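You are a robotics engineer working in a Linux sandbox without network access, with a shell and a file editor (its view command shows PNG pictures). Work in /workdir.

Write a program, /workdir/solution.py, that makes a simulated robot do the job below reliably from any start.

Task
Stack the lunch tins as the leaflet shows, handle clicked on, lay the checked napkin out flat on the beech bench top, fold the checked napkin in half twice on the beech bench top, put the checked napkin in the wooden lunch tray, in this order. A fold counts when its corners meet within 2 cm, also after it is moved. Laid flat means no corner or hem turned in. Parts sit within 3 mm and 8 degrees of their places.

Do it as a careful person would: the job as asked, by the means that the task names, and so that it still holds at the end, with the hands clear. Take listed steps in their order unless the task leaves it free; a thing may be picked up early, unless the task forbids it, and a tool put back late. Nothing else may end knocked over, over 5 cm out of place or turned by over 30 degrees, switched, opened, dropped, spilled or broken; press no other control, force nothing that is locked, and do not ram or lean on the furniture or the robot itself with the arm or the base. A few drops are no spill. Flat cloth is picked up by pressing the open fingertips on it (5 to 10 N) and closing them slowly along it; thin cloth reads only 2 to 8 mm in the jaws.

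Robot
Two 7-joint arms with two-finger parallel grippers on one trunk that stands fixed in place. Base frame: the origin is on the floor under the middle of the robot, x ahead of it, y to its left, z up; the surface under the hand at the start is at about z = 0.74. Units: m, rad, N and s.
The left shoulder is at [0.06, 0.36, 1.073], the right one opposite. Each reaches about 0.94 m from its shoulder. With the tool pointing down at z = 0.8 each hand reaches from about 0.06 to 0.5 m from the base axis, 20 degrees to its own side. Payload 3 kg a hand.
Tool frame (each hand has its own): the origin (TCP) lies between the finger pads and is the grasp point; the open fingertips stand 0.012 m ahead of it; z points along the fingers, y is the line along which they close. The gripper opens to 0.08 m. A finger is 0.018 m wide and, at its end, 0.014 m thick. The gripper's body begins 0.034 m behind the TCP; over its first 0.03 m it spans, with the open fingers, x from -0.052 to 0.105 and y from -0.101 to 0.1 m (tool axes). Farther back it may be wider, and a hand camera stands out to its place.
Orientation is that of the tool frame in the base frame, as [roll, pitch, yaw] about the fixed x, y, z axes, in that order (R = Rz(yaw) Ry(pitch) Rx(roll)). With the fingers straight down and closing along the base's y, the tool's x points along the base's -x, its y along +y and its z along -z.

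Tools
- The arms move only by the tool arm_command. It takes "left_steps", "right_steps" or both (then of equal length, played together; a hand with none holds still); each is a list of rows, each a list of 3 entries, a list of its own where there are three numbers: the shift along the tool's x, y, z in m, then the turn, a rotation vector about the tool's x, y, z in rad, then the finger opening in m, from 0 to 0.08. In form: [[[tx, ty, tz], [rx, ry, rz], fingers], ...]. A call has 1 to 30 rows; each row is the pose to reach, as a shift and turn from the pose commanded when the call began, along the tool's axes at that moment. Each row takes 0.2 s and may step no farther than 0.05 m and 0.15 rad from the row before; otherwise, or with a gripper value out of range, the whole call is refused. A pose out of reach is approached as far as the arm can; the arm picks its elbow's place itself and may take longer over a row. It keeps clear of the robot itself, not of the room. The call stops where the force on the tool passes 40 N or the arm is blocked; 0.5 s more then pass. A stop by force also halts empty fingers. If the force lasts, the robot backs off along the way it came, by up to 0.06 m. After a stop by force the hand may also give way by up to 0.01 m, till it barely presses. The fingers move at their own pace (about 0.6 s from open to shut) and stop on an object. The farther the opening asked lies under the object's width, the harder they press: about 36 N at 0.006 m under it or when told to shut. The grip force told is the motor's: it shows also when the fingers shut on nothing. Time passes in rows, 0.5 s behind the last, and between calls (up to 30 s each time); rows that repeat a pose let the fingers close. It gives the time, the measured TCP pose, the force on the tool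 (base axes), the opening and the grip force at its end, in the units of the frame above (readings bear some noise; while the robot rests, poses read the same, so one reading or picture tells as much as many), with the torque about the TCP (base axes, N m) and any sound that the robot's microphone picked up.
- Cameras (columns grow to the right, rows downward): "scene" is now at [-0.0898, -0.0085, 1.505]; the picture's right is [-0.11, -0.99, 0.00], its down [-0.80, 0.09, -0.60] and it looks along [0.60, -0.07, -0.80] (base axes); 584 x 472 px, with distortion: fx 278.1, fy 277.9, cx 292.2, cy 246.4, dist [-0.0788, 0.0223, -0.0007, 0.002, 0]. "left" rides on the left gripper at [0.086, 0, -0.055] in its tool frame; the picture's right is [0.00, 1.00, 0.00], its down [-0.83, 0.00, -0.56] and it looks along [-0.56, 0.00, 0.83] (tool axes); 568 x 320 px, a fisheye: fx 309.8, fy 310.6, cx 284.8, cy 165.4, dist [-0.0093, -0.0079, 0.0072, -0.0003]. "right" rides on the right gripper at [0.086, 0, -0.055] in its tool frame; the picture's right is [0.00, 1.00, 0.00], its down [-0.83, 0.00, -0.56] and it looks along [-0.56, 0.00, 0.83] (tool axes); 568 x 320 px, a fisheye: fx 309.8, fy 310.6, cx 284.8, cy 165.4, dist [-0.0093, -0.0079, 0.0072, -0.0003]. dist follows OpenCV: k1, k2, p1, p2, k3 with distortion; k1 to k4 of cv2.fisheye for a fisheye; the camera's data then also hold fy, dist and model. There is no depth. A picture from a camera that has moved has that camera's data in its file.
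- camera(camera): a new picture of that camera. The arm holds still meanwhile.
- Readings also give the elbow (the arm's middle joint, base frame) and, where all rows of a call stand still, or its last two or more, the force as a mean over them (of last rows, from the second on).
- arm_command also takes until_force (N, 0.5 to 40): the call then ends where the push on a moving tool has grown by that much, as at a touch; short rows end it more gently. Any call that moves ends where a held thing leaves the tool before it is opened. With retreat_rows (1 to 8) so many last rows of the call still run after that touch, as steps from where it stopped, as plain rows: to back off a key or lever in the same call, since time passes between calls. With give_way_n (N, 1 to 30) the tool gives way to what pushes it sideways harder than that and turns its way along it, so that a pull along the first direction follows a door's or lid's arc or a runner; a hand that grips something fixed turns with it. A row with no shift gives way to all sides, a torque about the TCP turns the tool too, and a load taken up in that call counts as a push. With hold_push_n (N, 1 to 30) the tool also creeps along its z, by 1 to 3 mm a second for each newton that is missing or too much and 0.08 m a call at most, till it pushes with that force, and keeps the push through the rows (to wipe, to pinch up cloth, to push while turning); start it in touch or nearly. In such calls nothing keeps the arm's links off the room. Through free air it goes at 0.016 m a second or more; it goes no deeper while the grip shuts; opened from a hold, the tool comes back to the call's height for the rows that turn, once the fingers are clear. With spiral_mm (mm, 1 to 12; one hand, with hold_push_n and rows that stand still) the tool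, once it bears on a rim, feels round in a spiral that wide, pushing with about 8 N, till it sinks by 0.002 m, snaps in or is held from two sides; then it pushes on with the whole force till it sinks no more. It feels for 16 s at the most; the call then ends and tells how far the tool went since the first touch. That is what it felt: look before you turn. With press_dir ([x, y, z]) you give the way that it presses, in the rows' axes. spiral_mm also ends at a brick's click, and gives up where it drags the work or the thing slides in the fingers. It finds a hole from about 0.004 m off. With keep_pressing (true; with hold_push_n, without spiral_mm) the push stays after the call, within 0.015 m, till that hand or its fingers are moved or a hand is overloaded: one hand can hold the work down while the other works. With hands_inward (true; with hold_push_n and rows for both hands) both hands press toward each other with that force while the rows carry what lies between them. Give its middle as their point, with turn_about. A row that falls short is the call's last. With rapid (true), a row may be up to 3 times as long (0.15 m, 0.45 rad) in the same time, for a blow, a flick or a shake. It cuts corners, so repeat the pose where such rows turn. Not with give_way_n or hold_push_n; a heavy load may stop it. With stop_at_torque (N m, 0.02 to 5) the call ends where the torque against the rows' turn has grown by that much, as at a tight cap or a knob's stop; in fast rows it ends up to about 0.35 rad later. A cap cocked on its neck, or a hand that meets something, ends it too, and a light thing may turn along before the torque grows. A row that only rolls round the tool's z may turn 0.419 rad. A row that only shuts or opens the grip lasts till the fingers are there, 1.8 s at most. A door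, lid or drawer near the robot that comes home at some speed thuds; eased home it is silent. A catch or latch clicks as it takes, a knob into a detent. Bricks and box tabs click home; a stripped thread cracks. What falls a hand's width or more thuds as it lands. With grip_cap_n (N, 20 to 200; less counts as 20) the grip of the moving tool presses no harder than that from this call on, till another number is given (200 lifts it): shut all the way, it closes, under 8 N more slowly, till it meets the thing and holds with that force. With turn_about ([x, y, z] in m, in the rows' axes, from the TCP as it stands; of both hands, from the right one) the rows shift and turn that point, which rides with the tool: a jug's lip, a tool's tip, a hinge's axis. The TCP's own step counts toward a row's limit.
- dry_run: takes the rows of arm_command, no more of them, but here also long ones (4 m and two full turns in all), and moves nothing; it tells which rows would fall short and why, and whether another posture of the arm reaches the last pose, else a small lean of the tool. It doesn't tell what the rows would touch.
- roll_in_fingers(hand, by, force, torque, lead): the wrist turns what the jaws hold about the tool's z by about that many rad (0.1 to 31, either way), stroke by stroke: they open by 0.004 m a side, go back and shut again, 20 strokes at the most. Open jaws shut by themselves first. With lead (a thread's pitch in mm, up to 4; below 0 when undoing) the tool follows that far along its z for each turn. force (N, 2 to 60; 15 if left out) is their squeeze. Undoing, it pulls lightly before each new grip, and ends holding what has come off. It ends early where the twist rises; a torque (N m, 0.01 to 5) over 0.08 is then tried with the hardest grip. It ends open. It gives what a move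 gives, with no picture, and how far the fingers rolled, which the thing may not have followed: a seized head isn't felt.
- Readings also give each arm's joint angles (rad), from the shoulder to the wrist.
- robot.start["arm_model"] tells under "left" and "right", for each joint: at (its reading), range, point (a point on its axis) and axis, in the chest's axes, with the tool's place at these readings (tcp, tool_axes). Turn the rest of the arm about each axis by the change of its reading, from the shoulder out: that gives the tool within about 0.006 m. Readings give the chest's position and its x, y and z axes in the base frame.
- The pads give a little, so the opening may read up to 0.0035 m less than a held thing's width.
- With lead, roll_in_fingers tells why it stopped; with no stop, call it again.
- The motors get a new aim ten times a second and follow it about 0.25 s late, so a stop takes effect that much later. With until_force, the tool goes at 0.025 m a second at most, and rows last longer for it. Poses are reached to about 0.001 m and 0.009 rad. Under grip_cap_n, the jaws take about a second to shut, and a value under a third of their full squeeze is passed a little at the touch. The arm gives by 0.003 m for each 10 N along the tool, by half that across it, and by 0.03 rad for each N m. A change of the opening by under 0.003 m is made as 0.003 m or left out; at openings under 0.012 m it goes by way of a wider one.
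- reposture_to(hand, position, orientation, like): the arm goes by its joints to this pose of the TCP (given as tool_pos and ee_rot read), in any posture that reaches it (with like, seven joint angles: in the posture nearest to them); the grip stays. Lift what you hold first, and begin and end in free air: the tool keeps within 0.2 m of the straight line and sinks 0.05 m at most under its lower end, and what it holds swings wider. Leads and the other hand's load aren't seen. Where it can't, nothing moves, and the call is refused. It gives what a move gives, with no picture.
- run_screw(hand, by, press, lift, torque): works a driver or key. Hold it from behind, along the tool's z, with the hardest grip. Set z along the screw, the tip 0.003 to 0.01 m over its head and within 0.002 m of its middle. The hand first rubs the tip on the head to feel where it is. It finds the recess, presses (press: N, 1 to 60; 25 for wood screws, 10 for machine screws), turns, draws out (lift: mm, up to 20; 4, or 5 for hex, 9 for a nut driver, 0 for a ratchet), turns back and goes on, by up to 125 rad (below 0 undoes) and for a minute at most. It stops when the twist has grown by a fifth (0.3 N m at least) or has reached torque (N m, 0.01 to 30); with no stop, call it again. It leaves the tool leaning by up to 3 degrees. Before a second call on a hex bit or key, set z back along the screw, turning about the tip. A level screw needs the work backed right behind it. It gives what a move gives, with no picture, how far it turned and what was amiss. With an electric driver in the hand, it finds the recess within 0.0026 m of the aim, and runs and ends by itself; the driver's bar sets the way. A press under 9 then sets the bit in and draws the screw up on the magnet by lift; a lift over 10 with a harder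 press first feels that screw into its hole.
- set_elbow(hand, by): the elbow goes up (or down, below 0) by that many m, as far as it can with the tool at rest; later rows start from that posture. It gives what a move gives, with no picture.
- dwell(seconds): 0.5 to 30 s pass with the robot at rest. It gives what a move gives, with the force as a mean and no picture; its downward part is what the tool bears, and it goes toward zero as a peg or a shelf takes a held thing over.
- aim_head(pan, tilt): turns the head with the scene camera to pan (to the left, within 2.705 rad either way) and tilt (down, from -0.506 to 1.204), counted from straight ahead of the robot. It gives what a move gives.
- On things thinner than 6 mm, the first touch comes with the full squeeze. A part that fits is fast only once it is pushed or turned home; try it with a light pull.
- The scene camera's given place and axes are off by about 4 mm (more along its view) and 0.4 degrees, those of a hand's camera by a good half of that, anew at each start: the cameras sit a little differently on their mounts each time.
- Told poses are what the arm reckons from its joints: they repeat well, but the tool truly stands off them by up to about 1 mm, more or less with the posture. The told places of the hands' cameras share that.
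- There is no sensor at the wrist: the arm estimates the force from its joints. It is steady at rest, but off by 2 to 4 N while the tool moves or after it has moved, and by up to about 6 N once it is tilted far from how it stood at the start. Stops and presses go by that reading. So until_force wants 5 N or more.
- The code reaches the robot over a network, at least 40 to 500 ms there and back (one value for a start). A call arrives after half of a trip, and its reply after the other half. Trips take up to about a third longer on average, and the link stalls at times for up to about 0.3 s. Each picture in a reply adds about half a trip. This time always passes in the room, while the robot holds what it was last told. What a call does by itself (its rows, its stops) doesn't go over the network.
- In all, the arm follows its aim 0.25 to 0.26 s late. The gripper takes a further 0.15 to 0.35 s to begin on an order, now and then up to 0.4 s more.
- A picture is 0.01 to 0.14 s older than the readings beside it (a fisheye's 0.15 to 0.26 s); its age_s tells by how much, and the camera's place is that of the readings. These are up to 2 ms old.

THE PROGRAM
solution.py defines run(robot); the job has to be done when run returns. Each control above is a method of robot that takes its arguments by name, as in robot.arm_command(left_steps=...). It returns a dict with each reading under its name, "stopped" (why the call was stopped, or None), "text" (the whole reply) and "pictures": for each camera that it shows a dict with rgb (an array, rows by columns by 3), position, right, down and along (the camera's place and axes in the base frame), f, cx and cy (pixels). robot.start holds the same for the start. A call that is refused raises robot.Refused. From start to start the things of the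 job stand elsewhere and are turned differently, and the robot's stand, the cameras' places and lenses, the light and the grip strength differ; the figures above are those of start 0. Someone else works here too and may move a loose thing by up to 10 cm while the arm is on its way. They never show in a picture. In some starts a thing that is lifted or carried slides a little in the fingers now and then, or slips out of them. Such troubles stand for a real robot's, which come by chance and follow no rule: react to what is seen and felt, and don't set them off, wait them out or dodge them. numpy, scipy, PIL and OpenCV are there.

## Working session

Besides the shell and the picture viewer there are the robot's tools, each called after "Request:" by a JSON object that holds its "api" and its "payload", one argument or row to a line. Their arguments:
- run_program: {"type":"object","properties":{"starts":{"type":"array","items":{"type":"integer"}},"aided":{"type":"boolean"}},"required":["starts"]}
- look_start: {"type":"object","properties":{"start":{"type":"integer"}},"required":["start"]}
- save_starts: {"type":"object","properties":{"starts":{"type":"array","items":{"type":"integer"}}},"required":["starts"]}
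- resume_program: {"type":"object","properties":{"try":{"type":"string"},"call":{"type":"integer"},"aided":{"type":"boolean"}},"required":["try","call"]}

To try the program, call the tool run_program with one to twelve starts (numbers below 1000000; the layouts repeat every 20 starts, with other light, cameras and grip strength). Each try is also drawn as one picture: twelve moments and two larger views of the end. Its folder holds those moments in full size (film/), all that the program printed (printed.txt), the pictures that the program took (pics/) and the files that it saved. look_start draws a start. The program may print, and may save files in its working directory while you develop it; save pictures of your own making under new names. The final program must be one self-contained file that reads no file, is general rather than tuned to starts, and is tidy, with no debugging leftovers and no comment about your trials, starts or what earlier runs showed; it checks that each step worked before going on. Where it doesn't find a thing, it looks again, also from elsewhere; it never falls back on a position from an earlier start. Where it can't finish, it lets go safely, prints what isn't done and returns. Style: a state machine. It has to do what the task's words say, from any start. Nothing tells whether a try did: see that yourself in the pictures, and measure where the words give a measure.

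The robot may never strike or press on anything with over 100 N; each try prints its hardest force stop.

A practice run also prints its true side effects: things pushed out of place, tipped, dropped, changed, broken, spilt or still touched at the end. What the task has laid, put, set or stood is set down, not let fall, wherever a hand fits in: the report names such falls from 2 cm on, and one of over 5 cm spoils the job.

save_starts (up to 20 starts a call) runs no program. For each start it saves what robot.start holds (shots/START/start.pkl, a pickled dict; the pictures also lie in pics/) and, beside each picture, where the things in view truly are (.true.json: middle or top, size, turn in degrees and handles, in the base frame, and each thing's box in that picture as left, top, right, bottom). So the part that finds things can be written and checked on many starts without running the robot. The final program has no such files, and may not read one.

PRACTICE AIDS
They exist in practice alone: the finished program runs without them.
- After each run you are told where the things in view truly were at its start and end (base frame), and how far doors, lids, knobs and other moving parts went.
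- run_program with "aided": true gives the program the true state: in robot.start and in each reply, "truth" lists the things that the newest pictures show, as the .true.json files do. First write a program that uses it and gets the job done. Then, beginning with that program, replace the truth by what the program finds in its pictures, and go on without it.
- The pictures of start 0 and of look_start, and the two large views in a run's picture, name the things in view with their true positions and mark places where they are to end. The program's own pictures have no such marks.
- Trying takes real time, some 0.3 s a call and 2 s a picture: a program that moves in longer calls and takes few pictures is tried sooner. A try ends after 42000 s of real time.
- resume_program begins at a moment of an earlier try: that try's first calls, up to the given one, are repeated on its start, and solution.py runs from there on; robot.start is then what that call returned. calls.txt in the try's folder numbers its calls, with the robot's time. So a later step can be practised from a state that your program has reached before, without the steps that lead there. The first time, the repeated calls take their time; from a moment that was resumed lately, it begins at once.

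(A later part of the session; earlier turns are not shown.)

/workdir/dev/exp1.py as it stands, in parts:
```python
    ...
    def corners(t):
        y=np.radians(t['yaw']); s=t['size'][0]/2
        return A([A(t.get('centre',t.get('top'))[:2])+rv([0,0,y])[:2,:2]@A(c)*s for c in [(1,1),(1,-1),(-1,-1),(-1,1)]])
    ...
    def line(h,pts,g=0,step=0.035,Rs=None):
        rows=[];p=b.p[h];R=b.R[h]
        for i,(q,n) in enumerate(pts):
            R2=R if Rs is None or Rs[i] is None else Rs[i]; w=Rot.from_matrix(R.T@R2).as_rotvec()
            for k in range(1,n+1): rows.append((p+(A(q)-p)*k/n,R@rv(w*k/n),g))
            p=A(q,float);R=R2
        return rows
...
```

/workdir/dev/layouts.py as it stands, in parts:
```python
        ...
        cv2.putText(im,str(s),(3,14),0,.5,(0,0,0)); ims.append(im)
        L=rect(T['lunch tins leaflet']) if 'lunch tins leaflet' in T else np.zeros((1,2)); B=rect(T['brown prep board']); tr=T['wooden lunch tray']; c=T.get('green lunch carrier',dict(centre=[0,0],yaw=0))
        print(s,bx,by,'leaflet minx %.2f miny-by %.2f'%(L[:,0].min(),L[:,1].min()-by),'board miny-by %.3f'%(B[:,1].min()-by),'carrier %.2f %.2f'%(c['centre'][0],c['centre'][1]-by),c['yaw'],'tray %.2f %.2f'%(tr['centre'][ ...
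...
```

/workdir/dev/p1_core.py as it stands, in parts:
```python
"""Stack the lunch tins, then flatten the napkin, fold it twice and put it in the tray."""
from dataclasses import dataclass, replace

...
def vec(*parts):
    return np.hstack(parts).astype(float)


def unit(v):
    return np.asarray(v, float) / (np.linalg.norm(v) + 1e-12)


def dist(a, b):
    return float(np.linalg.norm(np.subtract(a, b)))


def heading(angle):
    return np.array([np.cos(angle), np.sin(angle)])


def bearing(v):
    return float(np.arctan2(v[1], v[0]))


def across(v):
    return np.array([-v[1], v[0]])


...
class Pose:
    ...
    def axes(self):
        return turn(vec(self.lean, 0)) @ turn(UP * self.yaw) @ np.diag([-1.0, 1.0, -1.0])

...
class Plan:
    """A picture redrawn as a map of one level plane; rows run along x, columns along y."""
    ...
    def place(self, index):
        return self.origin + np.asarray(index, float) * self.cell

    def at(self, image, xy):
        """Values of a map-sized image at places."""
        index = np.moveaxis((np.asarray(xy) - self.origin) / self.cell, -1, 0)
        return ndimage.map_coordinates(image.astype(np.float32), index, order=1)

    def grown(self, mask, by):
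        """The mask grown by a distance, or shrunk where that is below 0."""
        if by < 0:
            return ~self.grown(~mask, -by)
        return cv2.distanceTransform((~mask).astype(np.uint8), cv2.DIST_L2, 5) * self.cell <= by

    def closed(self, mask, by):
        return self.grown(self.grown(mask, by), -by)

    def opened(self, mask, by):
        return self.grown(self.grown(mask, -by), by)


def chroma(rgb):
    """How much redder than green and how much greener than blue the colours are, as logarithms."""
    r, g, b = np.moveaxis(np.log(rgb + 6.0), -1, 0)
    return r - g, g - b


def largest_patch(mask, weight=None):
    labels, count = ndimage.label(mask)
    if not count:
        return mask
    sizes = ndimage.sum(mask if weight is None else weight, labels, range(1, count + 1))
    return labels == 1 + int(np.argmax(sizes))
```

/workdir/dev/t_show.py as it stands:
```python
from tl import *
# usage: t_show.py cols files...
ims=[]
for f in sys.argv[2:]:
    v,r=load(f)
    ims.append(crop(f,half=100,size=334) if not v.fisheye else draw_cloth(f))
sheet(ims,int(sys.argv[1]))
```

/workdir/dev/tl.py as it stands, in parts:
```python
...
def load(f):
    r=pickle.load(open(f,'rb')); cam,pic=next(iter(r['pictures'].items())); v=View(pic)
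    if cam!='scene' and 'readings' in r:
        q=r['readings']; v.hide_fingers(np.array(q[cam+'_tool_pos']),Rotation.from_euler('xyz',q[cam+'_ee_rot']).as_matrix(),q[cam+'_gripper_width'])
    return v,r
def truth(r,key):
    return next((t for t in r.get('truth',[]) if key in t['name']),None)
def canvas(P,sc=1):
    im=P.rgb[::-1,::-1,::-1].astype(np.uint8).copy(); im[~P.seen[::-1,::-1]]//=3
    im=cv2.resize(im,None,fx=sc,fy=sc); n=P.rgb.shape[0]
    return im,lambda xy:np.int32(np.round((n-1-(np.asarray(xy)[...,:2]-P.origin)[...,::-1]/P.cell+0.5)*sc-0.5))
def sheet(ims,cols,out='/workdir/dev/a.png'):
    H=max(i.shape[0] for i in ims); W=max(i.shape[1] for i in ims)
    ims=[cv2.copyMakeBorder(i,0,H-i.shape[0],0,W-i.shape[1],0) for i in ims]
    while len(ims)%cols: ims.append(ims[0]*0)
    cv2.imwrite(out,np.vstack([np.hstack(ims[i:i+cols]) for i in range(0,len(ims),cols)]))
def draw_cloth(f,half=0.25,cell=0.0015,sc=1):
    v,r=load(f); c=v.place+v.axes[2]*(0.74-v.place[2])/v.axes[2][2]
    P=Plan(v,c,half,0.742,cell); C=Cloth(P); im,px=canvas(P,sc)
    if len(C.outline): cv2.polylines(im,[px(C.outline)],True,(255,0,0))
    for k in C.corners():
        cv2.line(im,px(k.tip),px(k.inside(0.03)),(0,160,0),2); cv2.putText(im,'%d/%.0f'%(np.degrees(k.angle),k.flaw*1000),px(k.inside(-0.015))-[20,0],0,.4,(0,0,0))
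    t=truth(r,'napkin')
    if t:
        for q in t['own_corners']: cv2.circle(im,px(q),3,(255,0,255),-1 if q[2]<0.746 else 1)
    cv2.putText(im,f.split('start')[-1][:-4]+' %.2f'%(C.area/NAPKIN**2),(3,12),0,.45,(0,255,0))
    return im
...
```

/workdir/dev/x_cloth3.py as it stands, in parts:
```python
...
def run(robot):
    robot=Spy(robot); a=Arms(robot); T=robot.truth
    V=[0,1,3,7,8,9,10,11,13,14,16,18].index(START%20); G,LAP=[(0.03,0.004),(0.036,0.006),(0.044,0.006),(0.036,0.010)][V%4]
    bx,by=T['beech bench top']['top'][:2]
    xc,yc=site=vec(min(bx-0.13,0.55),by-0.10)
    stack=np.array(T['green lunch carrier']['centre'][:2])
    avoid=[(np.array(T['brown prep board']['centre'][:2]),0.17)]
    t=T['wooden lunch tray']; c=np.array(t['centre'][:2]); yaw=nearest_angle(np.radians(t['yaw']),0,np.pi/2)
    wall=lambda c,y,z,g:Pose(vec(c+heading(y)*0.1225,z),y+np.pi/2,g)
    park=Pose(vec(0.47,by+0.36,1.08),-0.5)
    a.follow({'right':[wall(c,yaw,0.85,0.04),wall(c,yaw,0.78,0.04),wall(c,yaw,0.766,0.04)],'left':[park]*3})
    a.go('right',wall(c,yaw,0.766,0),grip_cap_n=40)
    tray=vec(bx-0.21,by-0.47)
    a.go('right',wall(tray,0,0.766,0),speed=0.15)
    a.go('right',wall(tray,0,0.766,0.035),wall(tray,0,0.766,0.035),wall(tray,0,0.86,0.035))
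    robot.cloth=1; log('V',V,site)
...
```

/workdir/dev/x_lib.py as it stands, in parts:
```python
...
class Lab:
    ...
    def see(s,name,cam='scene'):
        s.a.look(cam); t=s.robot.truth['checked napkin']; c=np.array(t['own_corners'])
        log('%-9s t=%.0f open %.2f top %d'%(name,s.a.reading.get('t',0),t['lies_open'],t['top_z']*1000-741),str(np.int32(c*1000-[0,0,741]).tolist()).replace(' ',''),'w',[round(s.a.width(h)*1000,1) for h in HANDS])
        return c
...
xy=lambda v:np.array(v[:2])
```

View /workdir/dev/a.png

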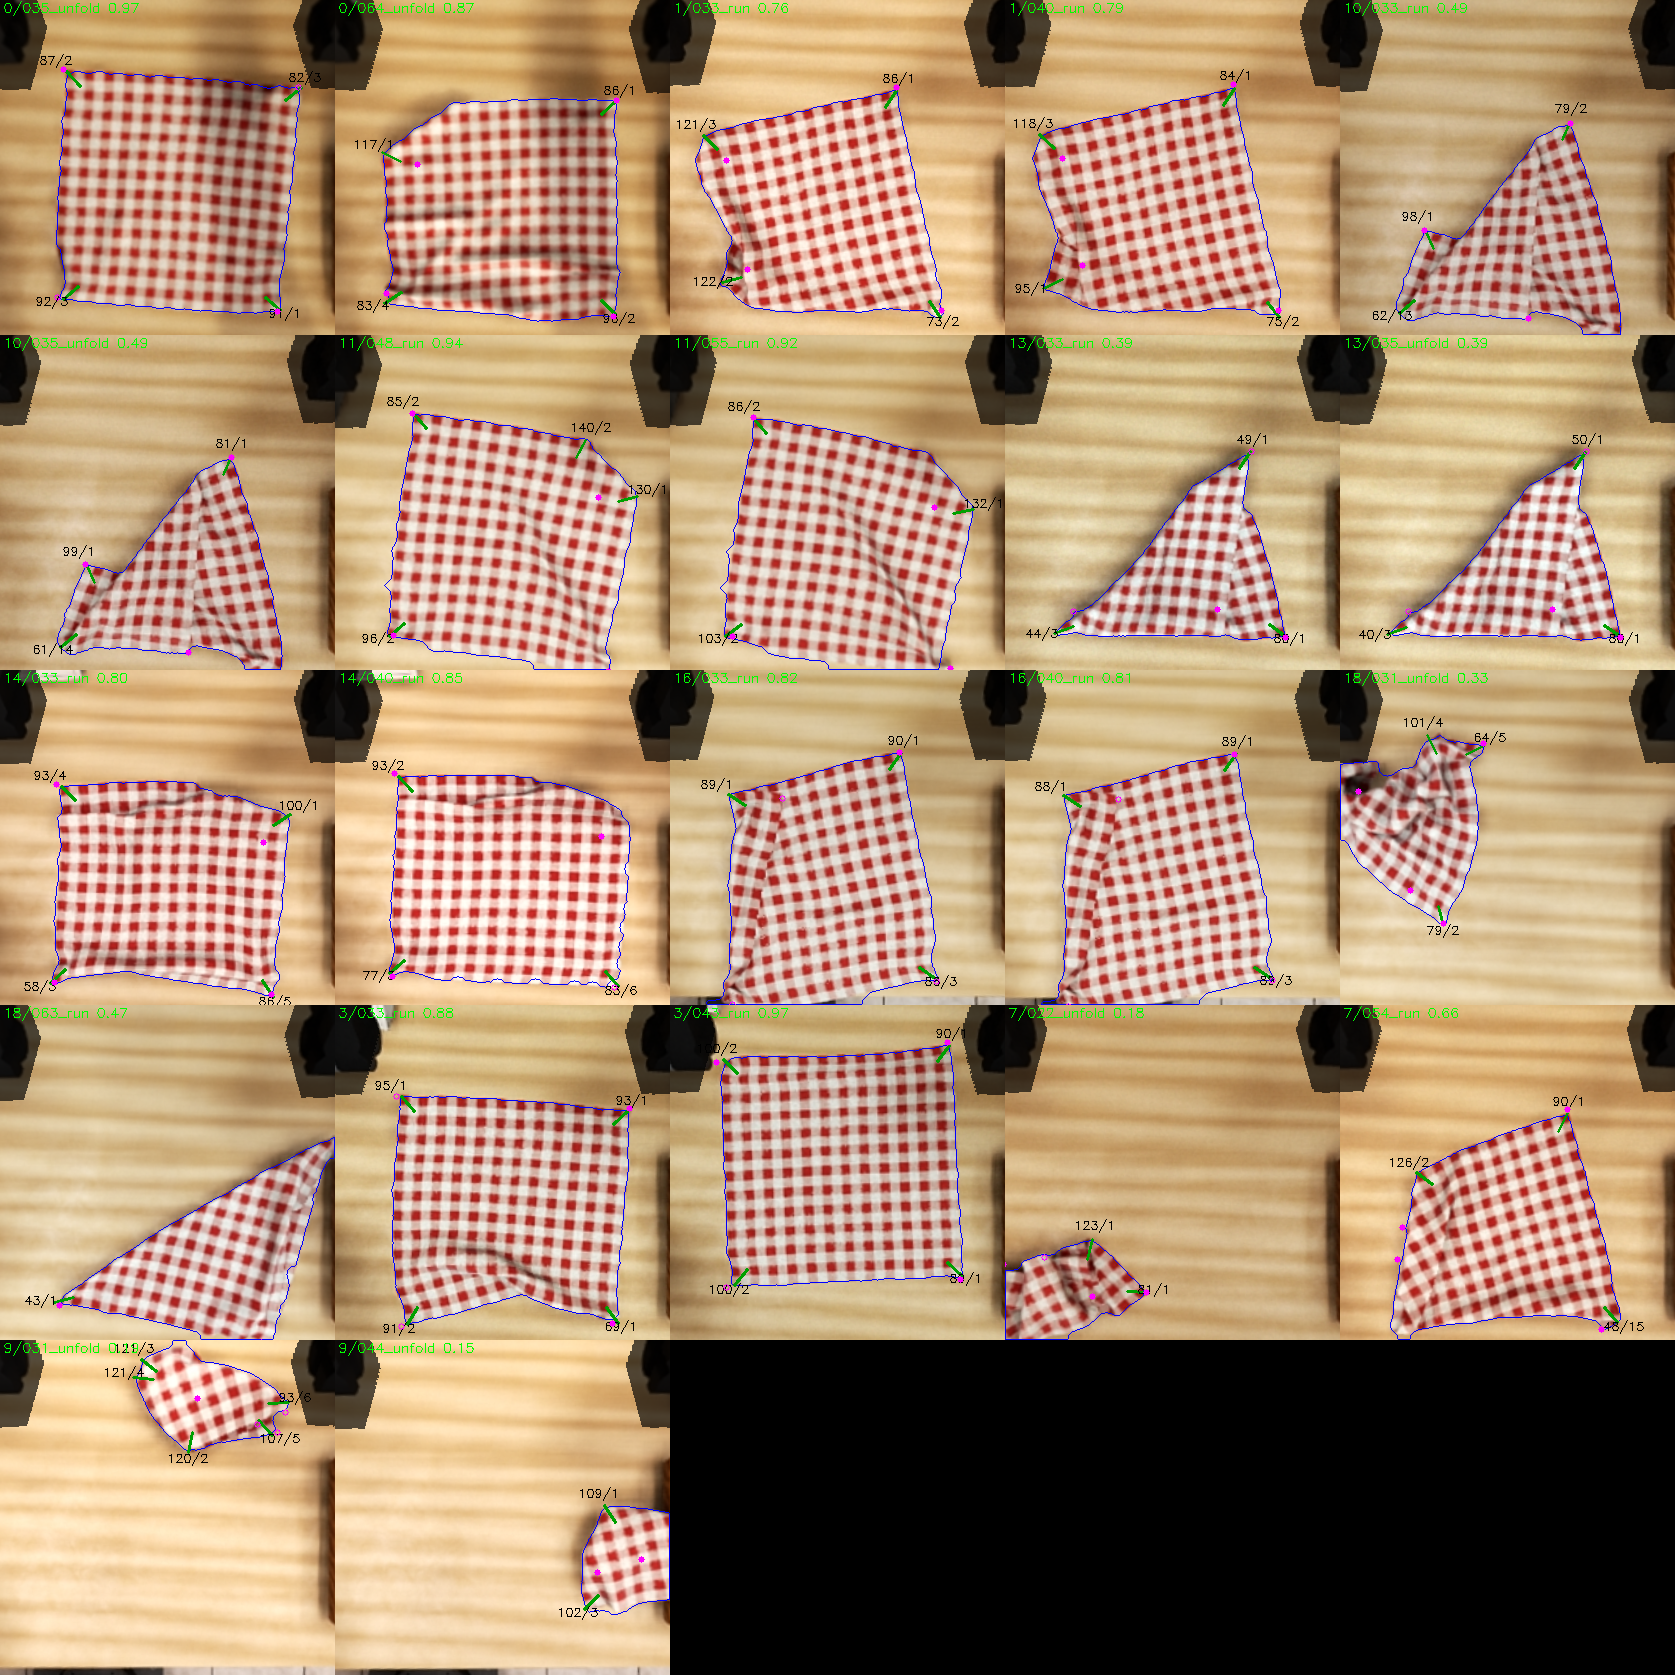

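```bash
cd /workdir/dev; fs=""; for d in ../runs/010_*; do fs="$fs $(ls $d/*_tip.pkl 2>/dev/null | sort | head -1) $(ls $d/*_apex.pkl 2>/dev/null | sort | head -1)"; done; python t_show.py 6 $fs; python - <<'E'
import cv2
a=cv2.imread('/workdir/dev/a.png'); cv2.imwrite('/workdir/dev/a.png',cv2.resize(a,None,fx=0.85,fy=0.85,interpolation=cv2.INTER_AREA))
E
```

```text
(no output)
```

View /workdir/dev/a.png

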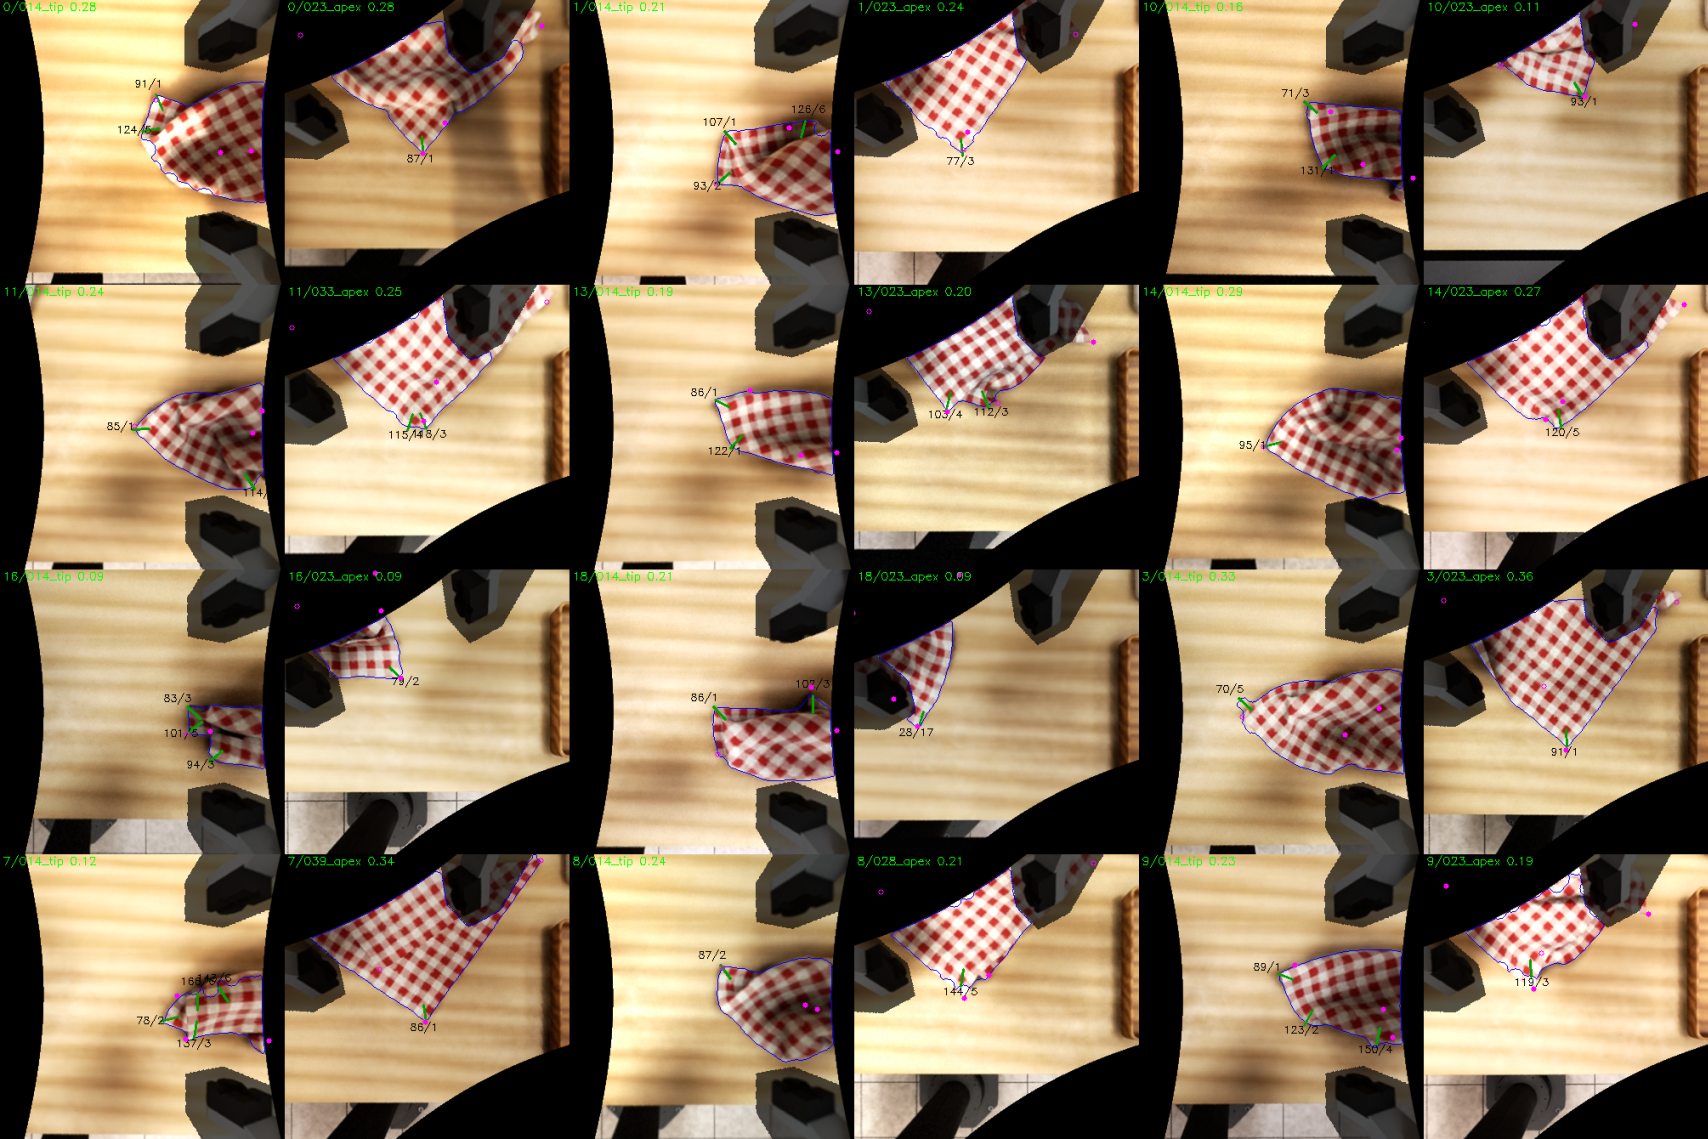

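```bash
cd /workdir/dev; python - <<'E'
from tl import *
import json
for s in range(20):
    t={x['name']:x for x in json.load(open(glob.glob('/workdir/shots/%d/pics/*scene.true.json'%s)[0]))['things']}
    b=np.array(t['beech bench top']['top'][:2]); n=t['checked napkin']
    g=lambda k:(np.int32((np.array(t[k]['centre'][:2])-b)*1000).tolist(),int(t[k]['yaw'])+90) if k in t else None
    print(s,np.round(b,2),'nap',str(np.int32((np.array(n['own_corners'])-vec(b,0.741))*1000).tolist()).replace(' ',''),'car',g('green lunch carrier'),'tray',g('wooden lunch tray'),'leaf',g('lunch tins leaflet'))
ims=[]
for f in sorted(glob.glob('/workdir/runs/010_*/006_unfold.pkl'))+sorted(glob.glob('/workdir/runs/008_*/022_*.pkl'))[:6]:
    ims.append(draw_cloth(f,half=0.2,cell=0.0014))
sheet(ims,6)
E
```

```text
0 [ 0.63 -0.08] nap [[-105,-19,0],[-153,-126,0],[-78,-5,45],[-214,136,27]] car ([-216, 315], 7) tray ([-232, -322], -10) leaf ([228, 328], 2)
1 [ 0.68 -0.03] nap [[-106,-19,0],[-153,-126,0],[-79,-5,45],[-214,136,27]] car ([-270, 290], -1) tray ([-219, -277], -1) leaf None
2 [ 0.73 -0.13] nap [[-103,-1,0],[-165,-104,0],[-68,3,28],[-170,160,33]] car ([-255, 311], -1) tray ([-213, -251], 17) leaf ([153, 351], -14)
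3 [ 0.68 -0.03] nap [[-106,-19,0],[-153,-126,0],[-79,-5,45],[-214,136,27]] car ([-274, 307], -10) tray ([-221, -364], -8) leaf ([236, 266], -11)
4 [ 0.68 -0.13] nap [[-106,-18,0],[-153,-126,0],[-79,-5,45],[-214,136,27]] car ([-255, 288], 0) tray ([-224, -268], -13) leaf ([218, 357], -9)
5 [ 0.68 -0.08] nap [[-106,-19,0],[-153,-126,0],[-79,-5,45],[-214,136,27]] car ([-254, 291], 1) tray ([-198, -285], 10) leaf None
6 [0.68 0.02] nap [[-106,-19,0],[-153,-126,0],[-79,-5,45],[-214,136,27]] car ([-272, 302], -6) tray ([-220, -276], -16) leaf None
7 [ 0.68 -0.13] nap [[-106,-18,0],[-153,-126,0],[-79,-5,45],[-214,136,27]] car ([-258, 296], -4) tray ([-240, -361], 8) leaf ([268, 283], -2)
8 [ 0.73 -0.13] nap [[-105,-18,0],[-153,-126,0],[-78,-5,45],[-213,136,27]] car ([-252, 323], -6) tray ([-232, -338], -2) leaf None
9 [ 0.73 -0.13] nap [[-105,-18,0],[-153,-126,0],[-78,-5,45],[-213,136,27]] car ([-225, 292], 16) tray ([-218, -271], -6) leaf ([213, 353], 13)
10 [ 0.58 -0.03] nap [[-105,-19,0],[-152,-126,0],[-78,-5,45],[-213,136,27]] car ([-240, 308], 3) tray ([-220, -312], -8) leaf ([196, 348], 11)
11 [ 0.63 -0.08] nap [[-105,-19,0],[-153,-126,0],[-78,-5,45],[-214,136,27]] car ([-249, 330], -2) tray ([-191, -324], 15) leaf ([157, 327], -16)
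12 [ 0.73 -0.08] nap [[-105,-18,-1],[-160,-110,0],[-89,4,41],[-155,117,33]] car ([-239, 327], 1) tray ([-198, -271], 26) leaf ([136, 373], 5)
13 [ 0.63 -0.08] nap [[-105,-19,0],[-153,-126,0],[-78,-5,45],[-214,136,27]] car ([-263, 340], -3) tray ([-229, -363], 4) leaf ([177, 363], -3)
14 [ 0.68 -0.03] nap [[-106,-19,0],[-153,-126,0],[-79,-5,45],[-214,136,27]] car ([-255, 288], 0) tray ([-221, -357], -8) leaf ([218, 244], 3)
15 [0.63 0.02] nap [[-105,-19,0],[-153,-126,0],[-78,-5,45],[-214,136,27]] car ([-250, 313], -2) tray ([-198, -279], 14) leaf ([191, 357], 9)
16 [ 0.73 -0.13] nap [[-104,-8,0],[-167,-97,2],[-86,-36,5],[-122,137,0]] car ([-260, 293], 1) tray ([-205, -258], 24) leaf ([236, 245], 9)
17 [ 0.73 -0.08] nap [[-102,-13,0],[-162,-106,-1],[-88,11,54],[-211,138,31]] car ([-255, 288], 0) tray ([-207, -264], 25) leaf ([225, 356], 5)
18 [ 0.63 -0.18] nap [[-105,-19,0],[-153,-126,0],[-78,-5,45],[-214,136,27]] car ([-250, 313], -9) tray ([-243, -356], -5) leaf ([244, 350], -3)
19 [ 0.68 -0.03] nap [[-106,-19,0],[-153,-126,0],[-79,-5,45],[-214,136,27]] car ([-230, 300], 13) tray ([-213, -310], -19) leaf ([271, 296], 3)
```

View /workdir/dev/a.png

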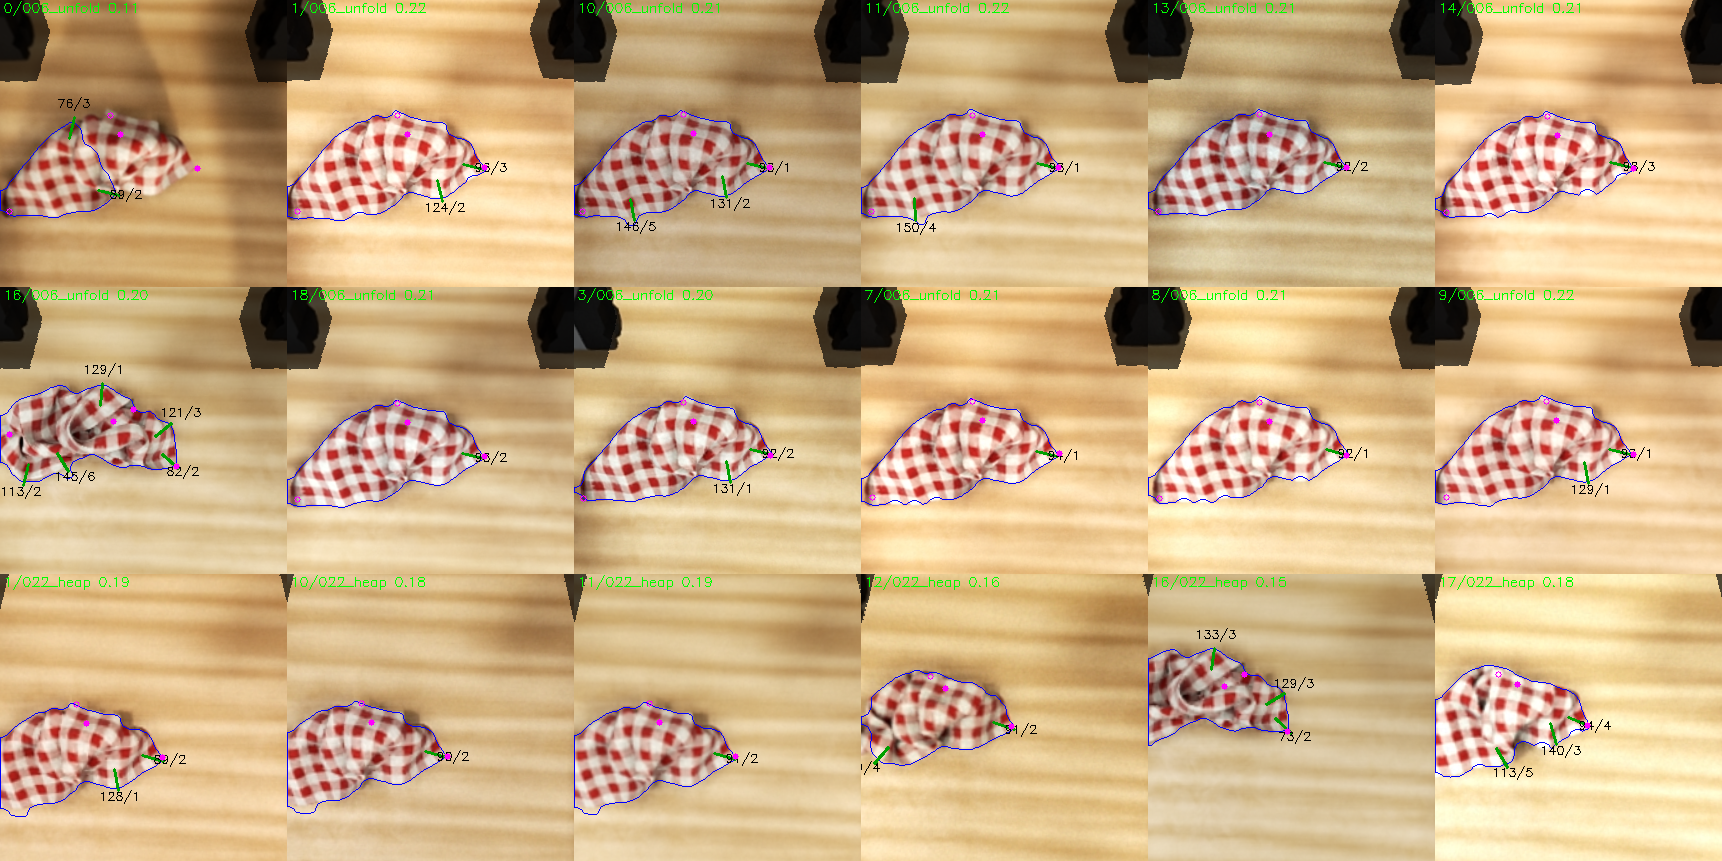

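```bash
cd /workdir
cd dev; python - <<'E'
from tl import *
v,r=load('/workdir/runs/010_start0/006_unfold.pkl'); t=truth(r,'napkin')
ims=[]
for f in ['010_start0/006_unfold','010_start0/035_unfold','010_start3/043_run','010_start8/006_unfold']:
    v,r=load('/workdir/runs/'+f+'.pkl'); t=truth(r,'napkin')
    P=Plan(v,t['centre'],0.22,0.742,0.0012); im,px=canvas(P)
    a,b=chroma(cv2.GaussianBlur(P.rgb,(0,0),0.8))
    g=lambda x,lo,hi:cv2.applyColorMap(np.uint8(np.clip((x[::-1,::-1]-lo)/(hi-lo),0,1)*255),cv2.COLORMAP_JET)
    ims+=[im,g(a,-0.1,0.9),g(b,-0.2,0.8),g(a-1.2*b,-0.5,0.5)]
sheet(ims,4)
print(truth(r,'leaflet'),truth(load('/workdir/runs/008_start1/003_survey.pkl')[1],'dish'))
for f in glob.glob('/workdir/runs/008_start10/00[234]_survey.pkl'): print(truth(load(f)[1],'leaflet'))
E
```

```text
None None
None
None
None
```

View /workdir/dev/a.png

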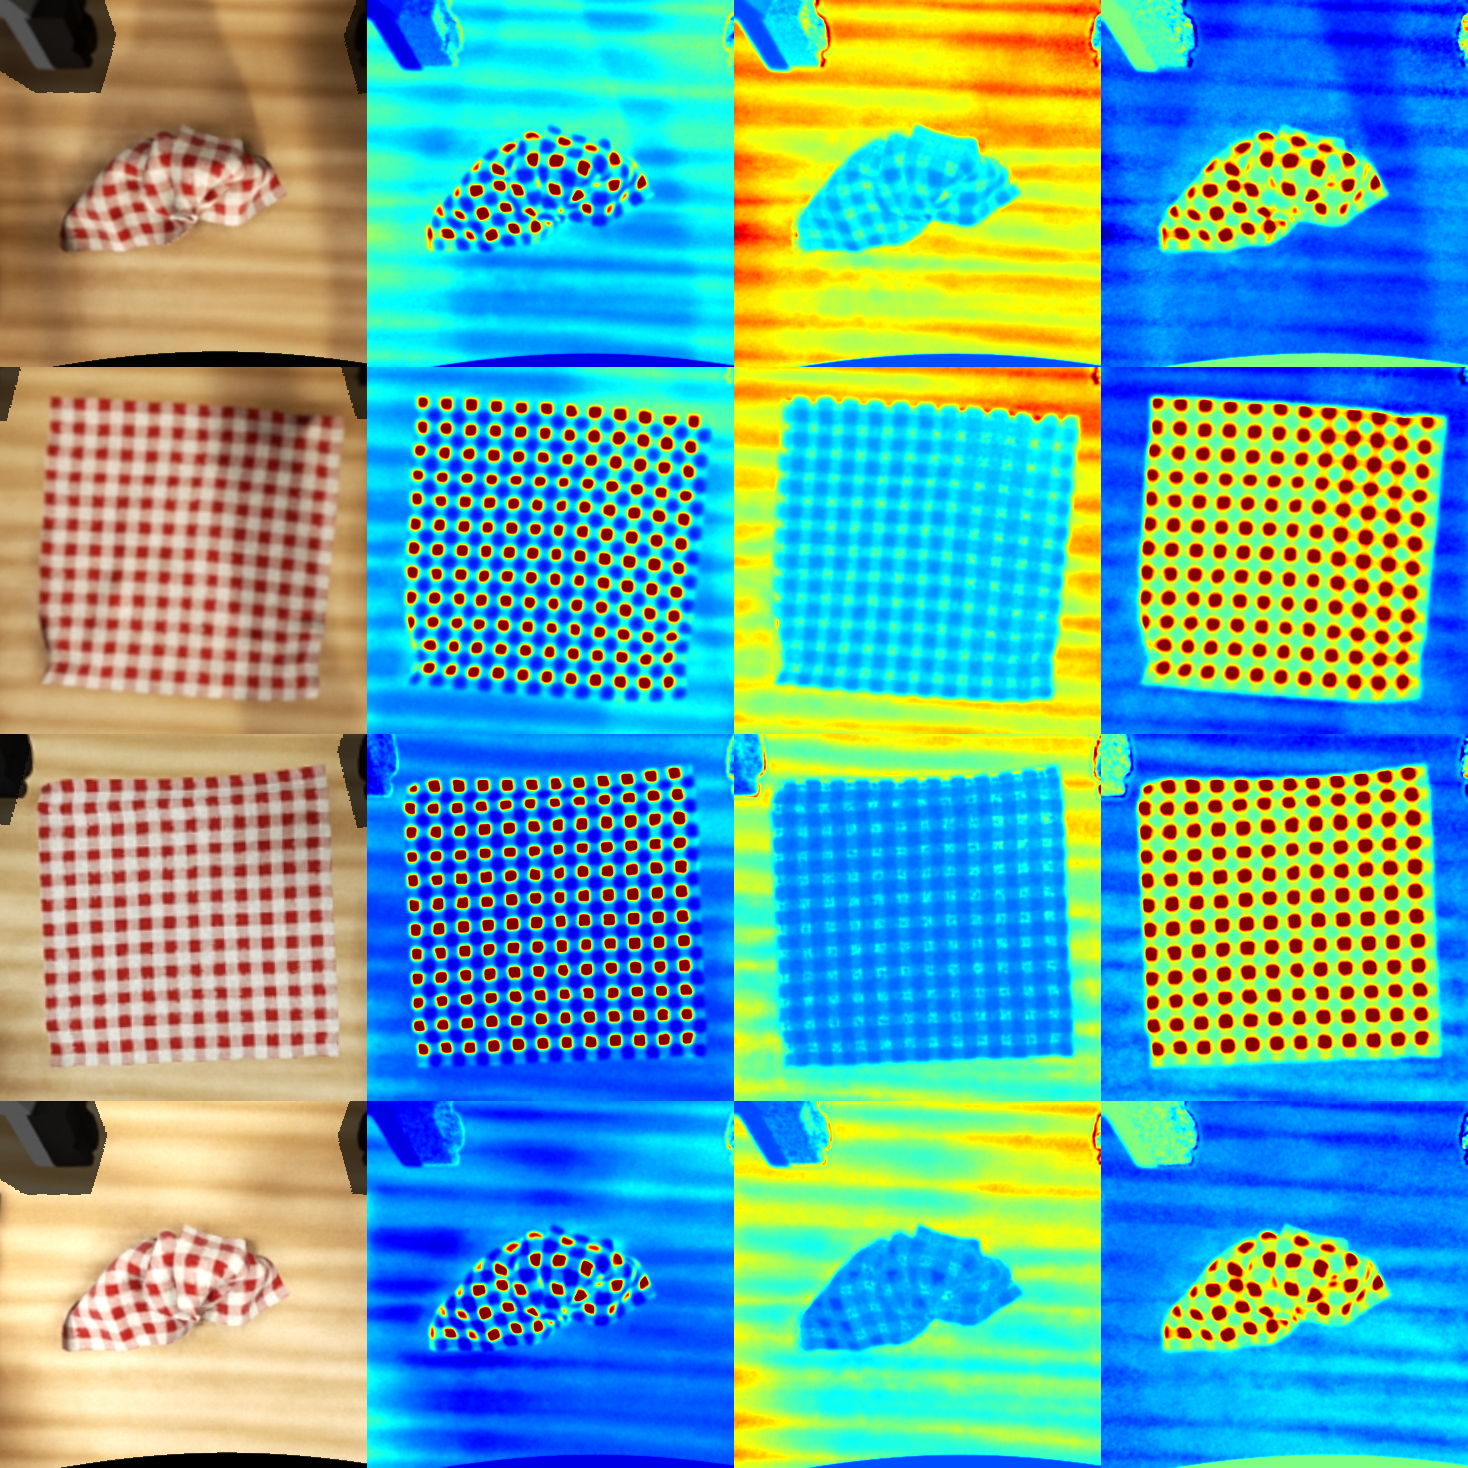

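```bash
cd /workdir/dev; cat > p4_clothsee.py <<'E'


# ---------------------------------------------------------------- seeing the napkin

NAPKIN = 0.352
CHECKS = 24
CHECK = NAPKIN / CHECKS


@dataclass
class Corner:
    """A point of the napkin's outline; match tells how much the checks there look like one of its own corners."""
    tip: np.ndarray
    inward: np.ndarray
    angle: float
    flaw: float
    match: float = 0.0

    @property
    def grade(self):
        """About 1 for a corner of the napkin that lies flat, below 0.5 for other points."""
        return self.match - 0.8 * abs(self.angle - np.pi / 2) - 40 * max(self.flaw - 0.002, 0)


def fit_line(points):
    """A point on the best straight line through the points, and its direction."""
    middle = points.mean(0)
    return middle, np.linalg.svd(points - middle, full_matrices=False)[2][0]


def crossing(first, second):
    normals = np.array([across(first[1]), across(second[1])])
    return np.linalg.lstsq(normals, [normals[0] @ first[0], normals[1] @ second[0]], rcond=None)[0]


class Cloth:
    """The napkin as it shows in a plan."""

    def __init__(self, plan):
        self.plan = plan
        redness, yellowness = chroma(cv2.GaussianBlur(plan.rgb, (0, 0), 0.7))
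        self.redness = redness
        self.mask = self._segment(redness, yellowness)
        self.area = self.mask.sum() * plan.cell ** 2
        self.middle = plan.xy[self.mask].mean(0) if self.area else None
        contours, _ = cv2.findContours(self.mask.astype(np.uint8), cv2.RETR_EXTERNAL, cv2.CHAIN_APPROX_NONE)
        self.outline = self._evened(plan.place(contours[0][:, 0, ::-1])) if self.area > 4e-4 else np.zeros((0, 2))
        self.cut = plan.at(plan.grown(~np.pad(plan.seen[1:-1, 1:-1], 1), 0.004), self.outline) > 0
        self.corners = self._corners()

    def _segment(self, redness, yellowness):
        plan = self.plan
        tint = redness - 1.2 * yellowness
        wood = np.percentile(tint[plan.seen], 35) if plan.seen.any() else 0
        red = plan.opened(plan.seen & (tint > wood + 0.55) & (redness > 0.4), 0.0018)
        labels, count = ndimage.label(red)
        sizes = np.bincount(labels.ravel()) * plan.cell ** 2
        squares = red & (sizes < 4 * CHECK ** 2)[labels]
        core = largest_patch(plan.closed(squares, 0.016), squares / sizes[labels])
        if len(np.unique(labels[core & squares])) < 6:
            return np.zeros_like(core)
        core = largest_patch(plan.closed(red & plan.grown(core, 0.03), 0.014), core)
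        paleness = np.minimum(redness, 0.3) - 1.2 * yellowness
        near = plan.grown(core, 1.7 * CHECK)
        around = plan.seen & plan.grown(near, 0.03) & ~near
        white = np.percentile(paleness[core], 25)
        floor = np.percentile(paleness[around], 50) if around.any() else wood
        glare = (plan.rgb[..., 1] > 243) & (redness < 0.06) & ~plan.grown(core, 1.1 * CHECK)
        cloth = plan.seen & near & ~glare & (paleness > white - np.clip(0.42 * (white - floor), 0.06, 0.16))
        cloth = plan.opened(ndimage.binary_fill_holes(cloth | core), 0.003)
        return ndimage.binary_fill_holes(largest_patch(plan.closed(cloth, 0.008), core))

    @staticmethod
    def _evened(outline):
        """The outline with a point every 2 mm."""
        ring = np.vstack([outline, outline[:1]])
        run = np.r_[0, np.cumsum(np.linalg.norm(np.diff(ring, axis=0), axis=1))]
        return np.stack([np.interp(np.arange(0, run[-1], 0.002), run, ring[:, k]) for k in (0, 1)], -1)

    def _corners(self, arm=20):
        """Places where two fairly straight stretches of the outline meet in a point."""
        ring = self.outline
        if len(ring) < 4 * arm:
            return []
        chord = (np.roll(ring, arm, 0) + np.roll(ring, -arm, 0)) / 2
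        sharpness = np.linalg.norm(chord - ring, axis=1) * (self.plan.at(self.mask, (chord + ring) / 2) > 0.5)
        peaks = (sharpness == ndimage.maximum_filter1d(sharpness, arm + 1, mode="wrap")) & (sharpness > 0.014)
        found = []
        for i in np.flatnonzero(peaks):
            if self.cut[(i + np.arange(-arm // 2, arm // 2 + 1)) % len(ring)].any():
                continue
            sides = [ring[(i + way * np.arange(5, arm + 5)) % len(ring)] for way in (-1, 1)]
            lines = [fit_line(side) for side in sides]
            ways = [way * np.sign(way @ (middle - ring[i])) for middle, way in lines]
            tip = crossing(*lines)
            flaw = max(np.abs((side - tip) @ across(way)).max() for side, way in zip(sides, ways))
            if dist(tip, ring[i]) > 0.018:
                tip, flaw = ring[i], flaw + 0.01
            inward = unit(ways[0] + ways[1])
            found.append(Corner(tip, inward, np.arccos(np.clip(ways[0] @ ways[1], -1, 1)), flaw,
                                self._corner_match(tip, inward)))
        return found

    def _likeness(self, points, u, v):
        """Best correlation, over small shifts, of the picture with the checks at check coordinates u and v."""
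        shifts = np.array([[x, y] for x in (-1, 0, 1) for y in (-1, 0, 1)]) * 0.003
        seen = np.minimum(self.plan.at(self.redness, points + shifts[:, None]), 0.8)
        stripes = np.array([((u + i) % 2 < 1) * 1.0 + ((v + j) % 2 < 1) for i in (0, 1) for j in (0, 1)])
        seen, checks = [(m - m.mean(1)[:, None]) / (m.std(1)[:, None] + 1e-6) for m in (seen, stripes ** 2)]
        return (checks @ seen.T / len(u)).max(1)

    def _corner_match(self, tip, inward):
        u, v = np.mgrid[0.25:3:0.5, 0.25:3:0.5].reshape(2, -1)
        ways = [heading(bearing(inward) - np.pi / 4 + twist) for twist in (-0.1, 0, 0.1)]
        return max(self._likeness(tip + CHECK * (np.outer(u, w) + np.outer(v, across(w))), u, v).max() for w in ways)

    def bend(self, a, b):
        """How far the outline strays from the straight line between two of its points."""
        i, j = sorted(int(np.argmin(np.linalg.norm(self.outline - p, axis=1))) for p in (a, b))
        stretches = self.outline[i:j + 1], np.vstack([self.outline[j:], self.outline[:i + 1]])
        return np.abs((min(stretches, key=len) - a) @ across(unit(b - a))).max()

    def hems(self):
        """Pairs of the napkin's own corners that have one hem between them, the neatest first."""
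        found = []
        for a, b in combinations([k for k in self.corners if k.grade > 0.35], 2):
            way = unit(b.tip - a.tip)
            same_side = (a.inward @ across(way)) * (b.inward @ across(way)) > 0.2
            if same_side and min(a.inward @ way, -b.inward @ way) > 0.35 and 0.3 < dist(a.tip, b.tip) < 0.37:
                fault = abs(dist(a.tip, b.tip) - NAPKIN) + 0.5 * self.bend(a.tip, b.tip)
                found.append((fault - 0.03 * min(a.grade, b.grade), a, b))
        return [(a, b) for _, a, b in sorted(found, key=lambda entry: entry[0])]

    def quad(self):
        """The corners of the four-sided figure that fits the outline, in order round it, or None."""
        if len(self.outline) < 80 or self.cut.mean() > 0.1:
            return None
        box = cv2.boxPoints(cv2.minAreaRect(self.outline.astype(np.float32))).astype(float)
        lines = []
        for a, b in zip(box, np.roll(box, -1, 0)):
            along = (self.outline - a) @ unit(b - a) / dist(a, b)
            side = self.outline[(abs(along - 0.5) < 0.4) & (abs((self.outline - a) @ across(unit(b - a))) < 0.035)]
            if len(side) < 15:
                return None
            lines.append(fit_line(side))
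        return np.array([crossing(lines[k - 1], lines[k]) for k in range(4)])

    def flatness(self):
        """How well the worst part shows the checks of the open napkin, and how much its worst corner or hem lacks."""
        quad = self.quad()
        if quad is None or self.area < 0.9 * NAPKIN ** 2:
            return 0.0, NAPKIN
        blocks = []
        for i, j in np.mgrid[:CHECKS:4, :CHECKS:4].reshape(2, -1).T:
            u, v = np.mgrid[i + 0.25:i + 4:0.5, j + 0.25:j + 4:0.5].reshape(2, -1)
            s, t = u / CHECKS, v / CHECKS
            blocks.append(self._likeness(np.stack([(1 - s) * (1 - t), s * (1 - t), s * t, (1 - s) * t], -1) @ quad, u, v))
        rim = np.vstack([np.linspace(a, b, 24) for a, b in zip(quad, np.roll(quad, -1, 0))])
        gaps = np.linalg.norm(rim[:, None] - self.outline, axis=-1).min(1)
        return np.min(blocks, 0).max(), gaps.max()
E
sed -i 's/^from dataclasses import dataclass, replace/from dataclasses import dataclass, replace\nfrom itertools import combinations, product/' p1_core.py
python - <<'E'
s=open('/workdir/dev/tl.py').read()
a=s.index("    if len(C.outline): cv2"); b=s.index("    t=truth(r,'napkin')\n    if t:")
s=s[:a]+"""    if len(C.outline): cv2.polylines(im,[px(C.outline)],True,(255,0,0))
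    for p,q in C.hems(): cv2.line(im,px(p.tip+p.inward*.02),px(q.tip+q.inward*.02),(0,255,255),2)
    for k in C.corners:
        cv2.line(im,px(k.tip),px(k.tip+k.inward*0.03),(0,160,0),2); cv2.putText(im,'%d/%.0f'%(k.match*100,k.grade*100),px(k.tip-k.inward*0.015)-[20,0],0,.4,(0,0,0))
    fl=C.flatness()
"""+s[b:]
s=s.replace("' %.2f'%(C.area/NAPKIN**2)","' %.2f f%.2f g%.0f T%.2f'%(C.area/NAPKIN**2,fl[0],fl[1]*1000,t['lies_open'] if t else 0)")
s=s.replace("c=v.place+v.axes[2]*(0.74-v.place[2])/v.axes[2][2]","t=truth(r,'napkin'); c=t['centre'] if t else v.place+v.axes[2]*(0.74-v.place[2])/v.axes[2][2]")
open('/workdir/dev/tl.py','w').write(s)
E
fs=""; for d in ../runs/010_*; do fs="$fs $(ls $d/*_run.pkl $d/*_unfold.pkl 2>/dev/null | sort | sed -n '2p;4p')"; done; time python t_show.py 5 $fs ../runs/010_start0/006_unfold.pkl ../runs/010_start3/043_run.pkl
```

```text
real	0m2.492s
user	0m2.342s
sys	0m0.291s
```

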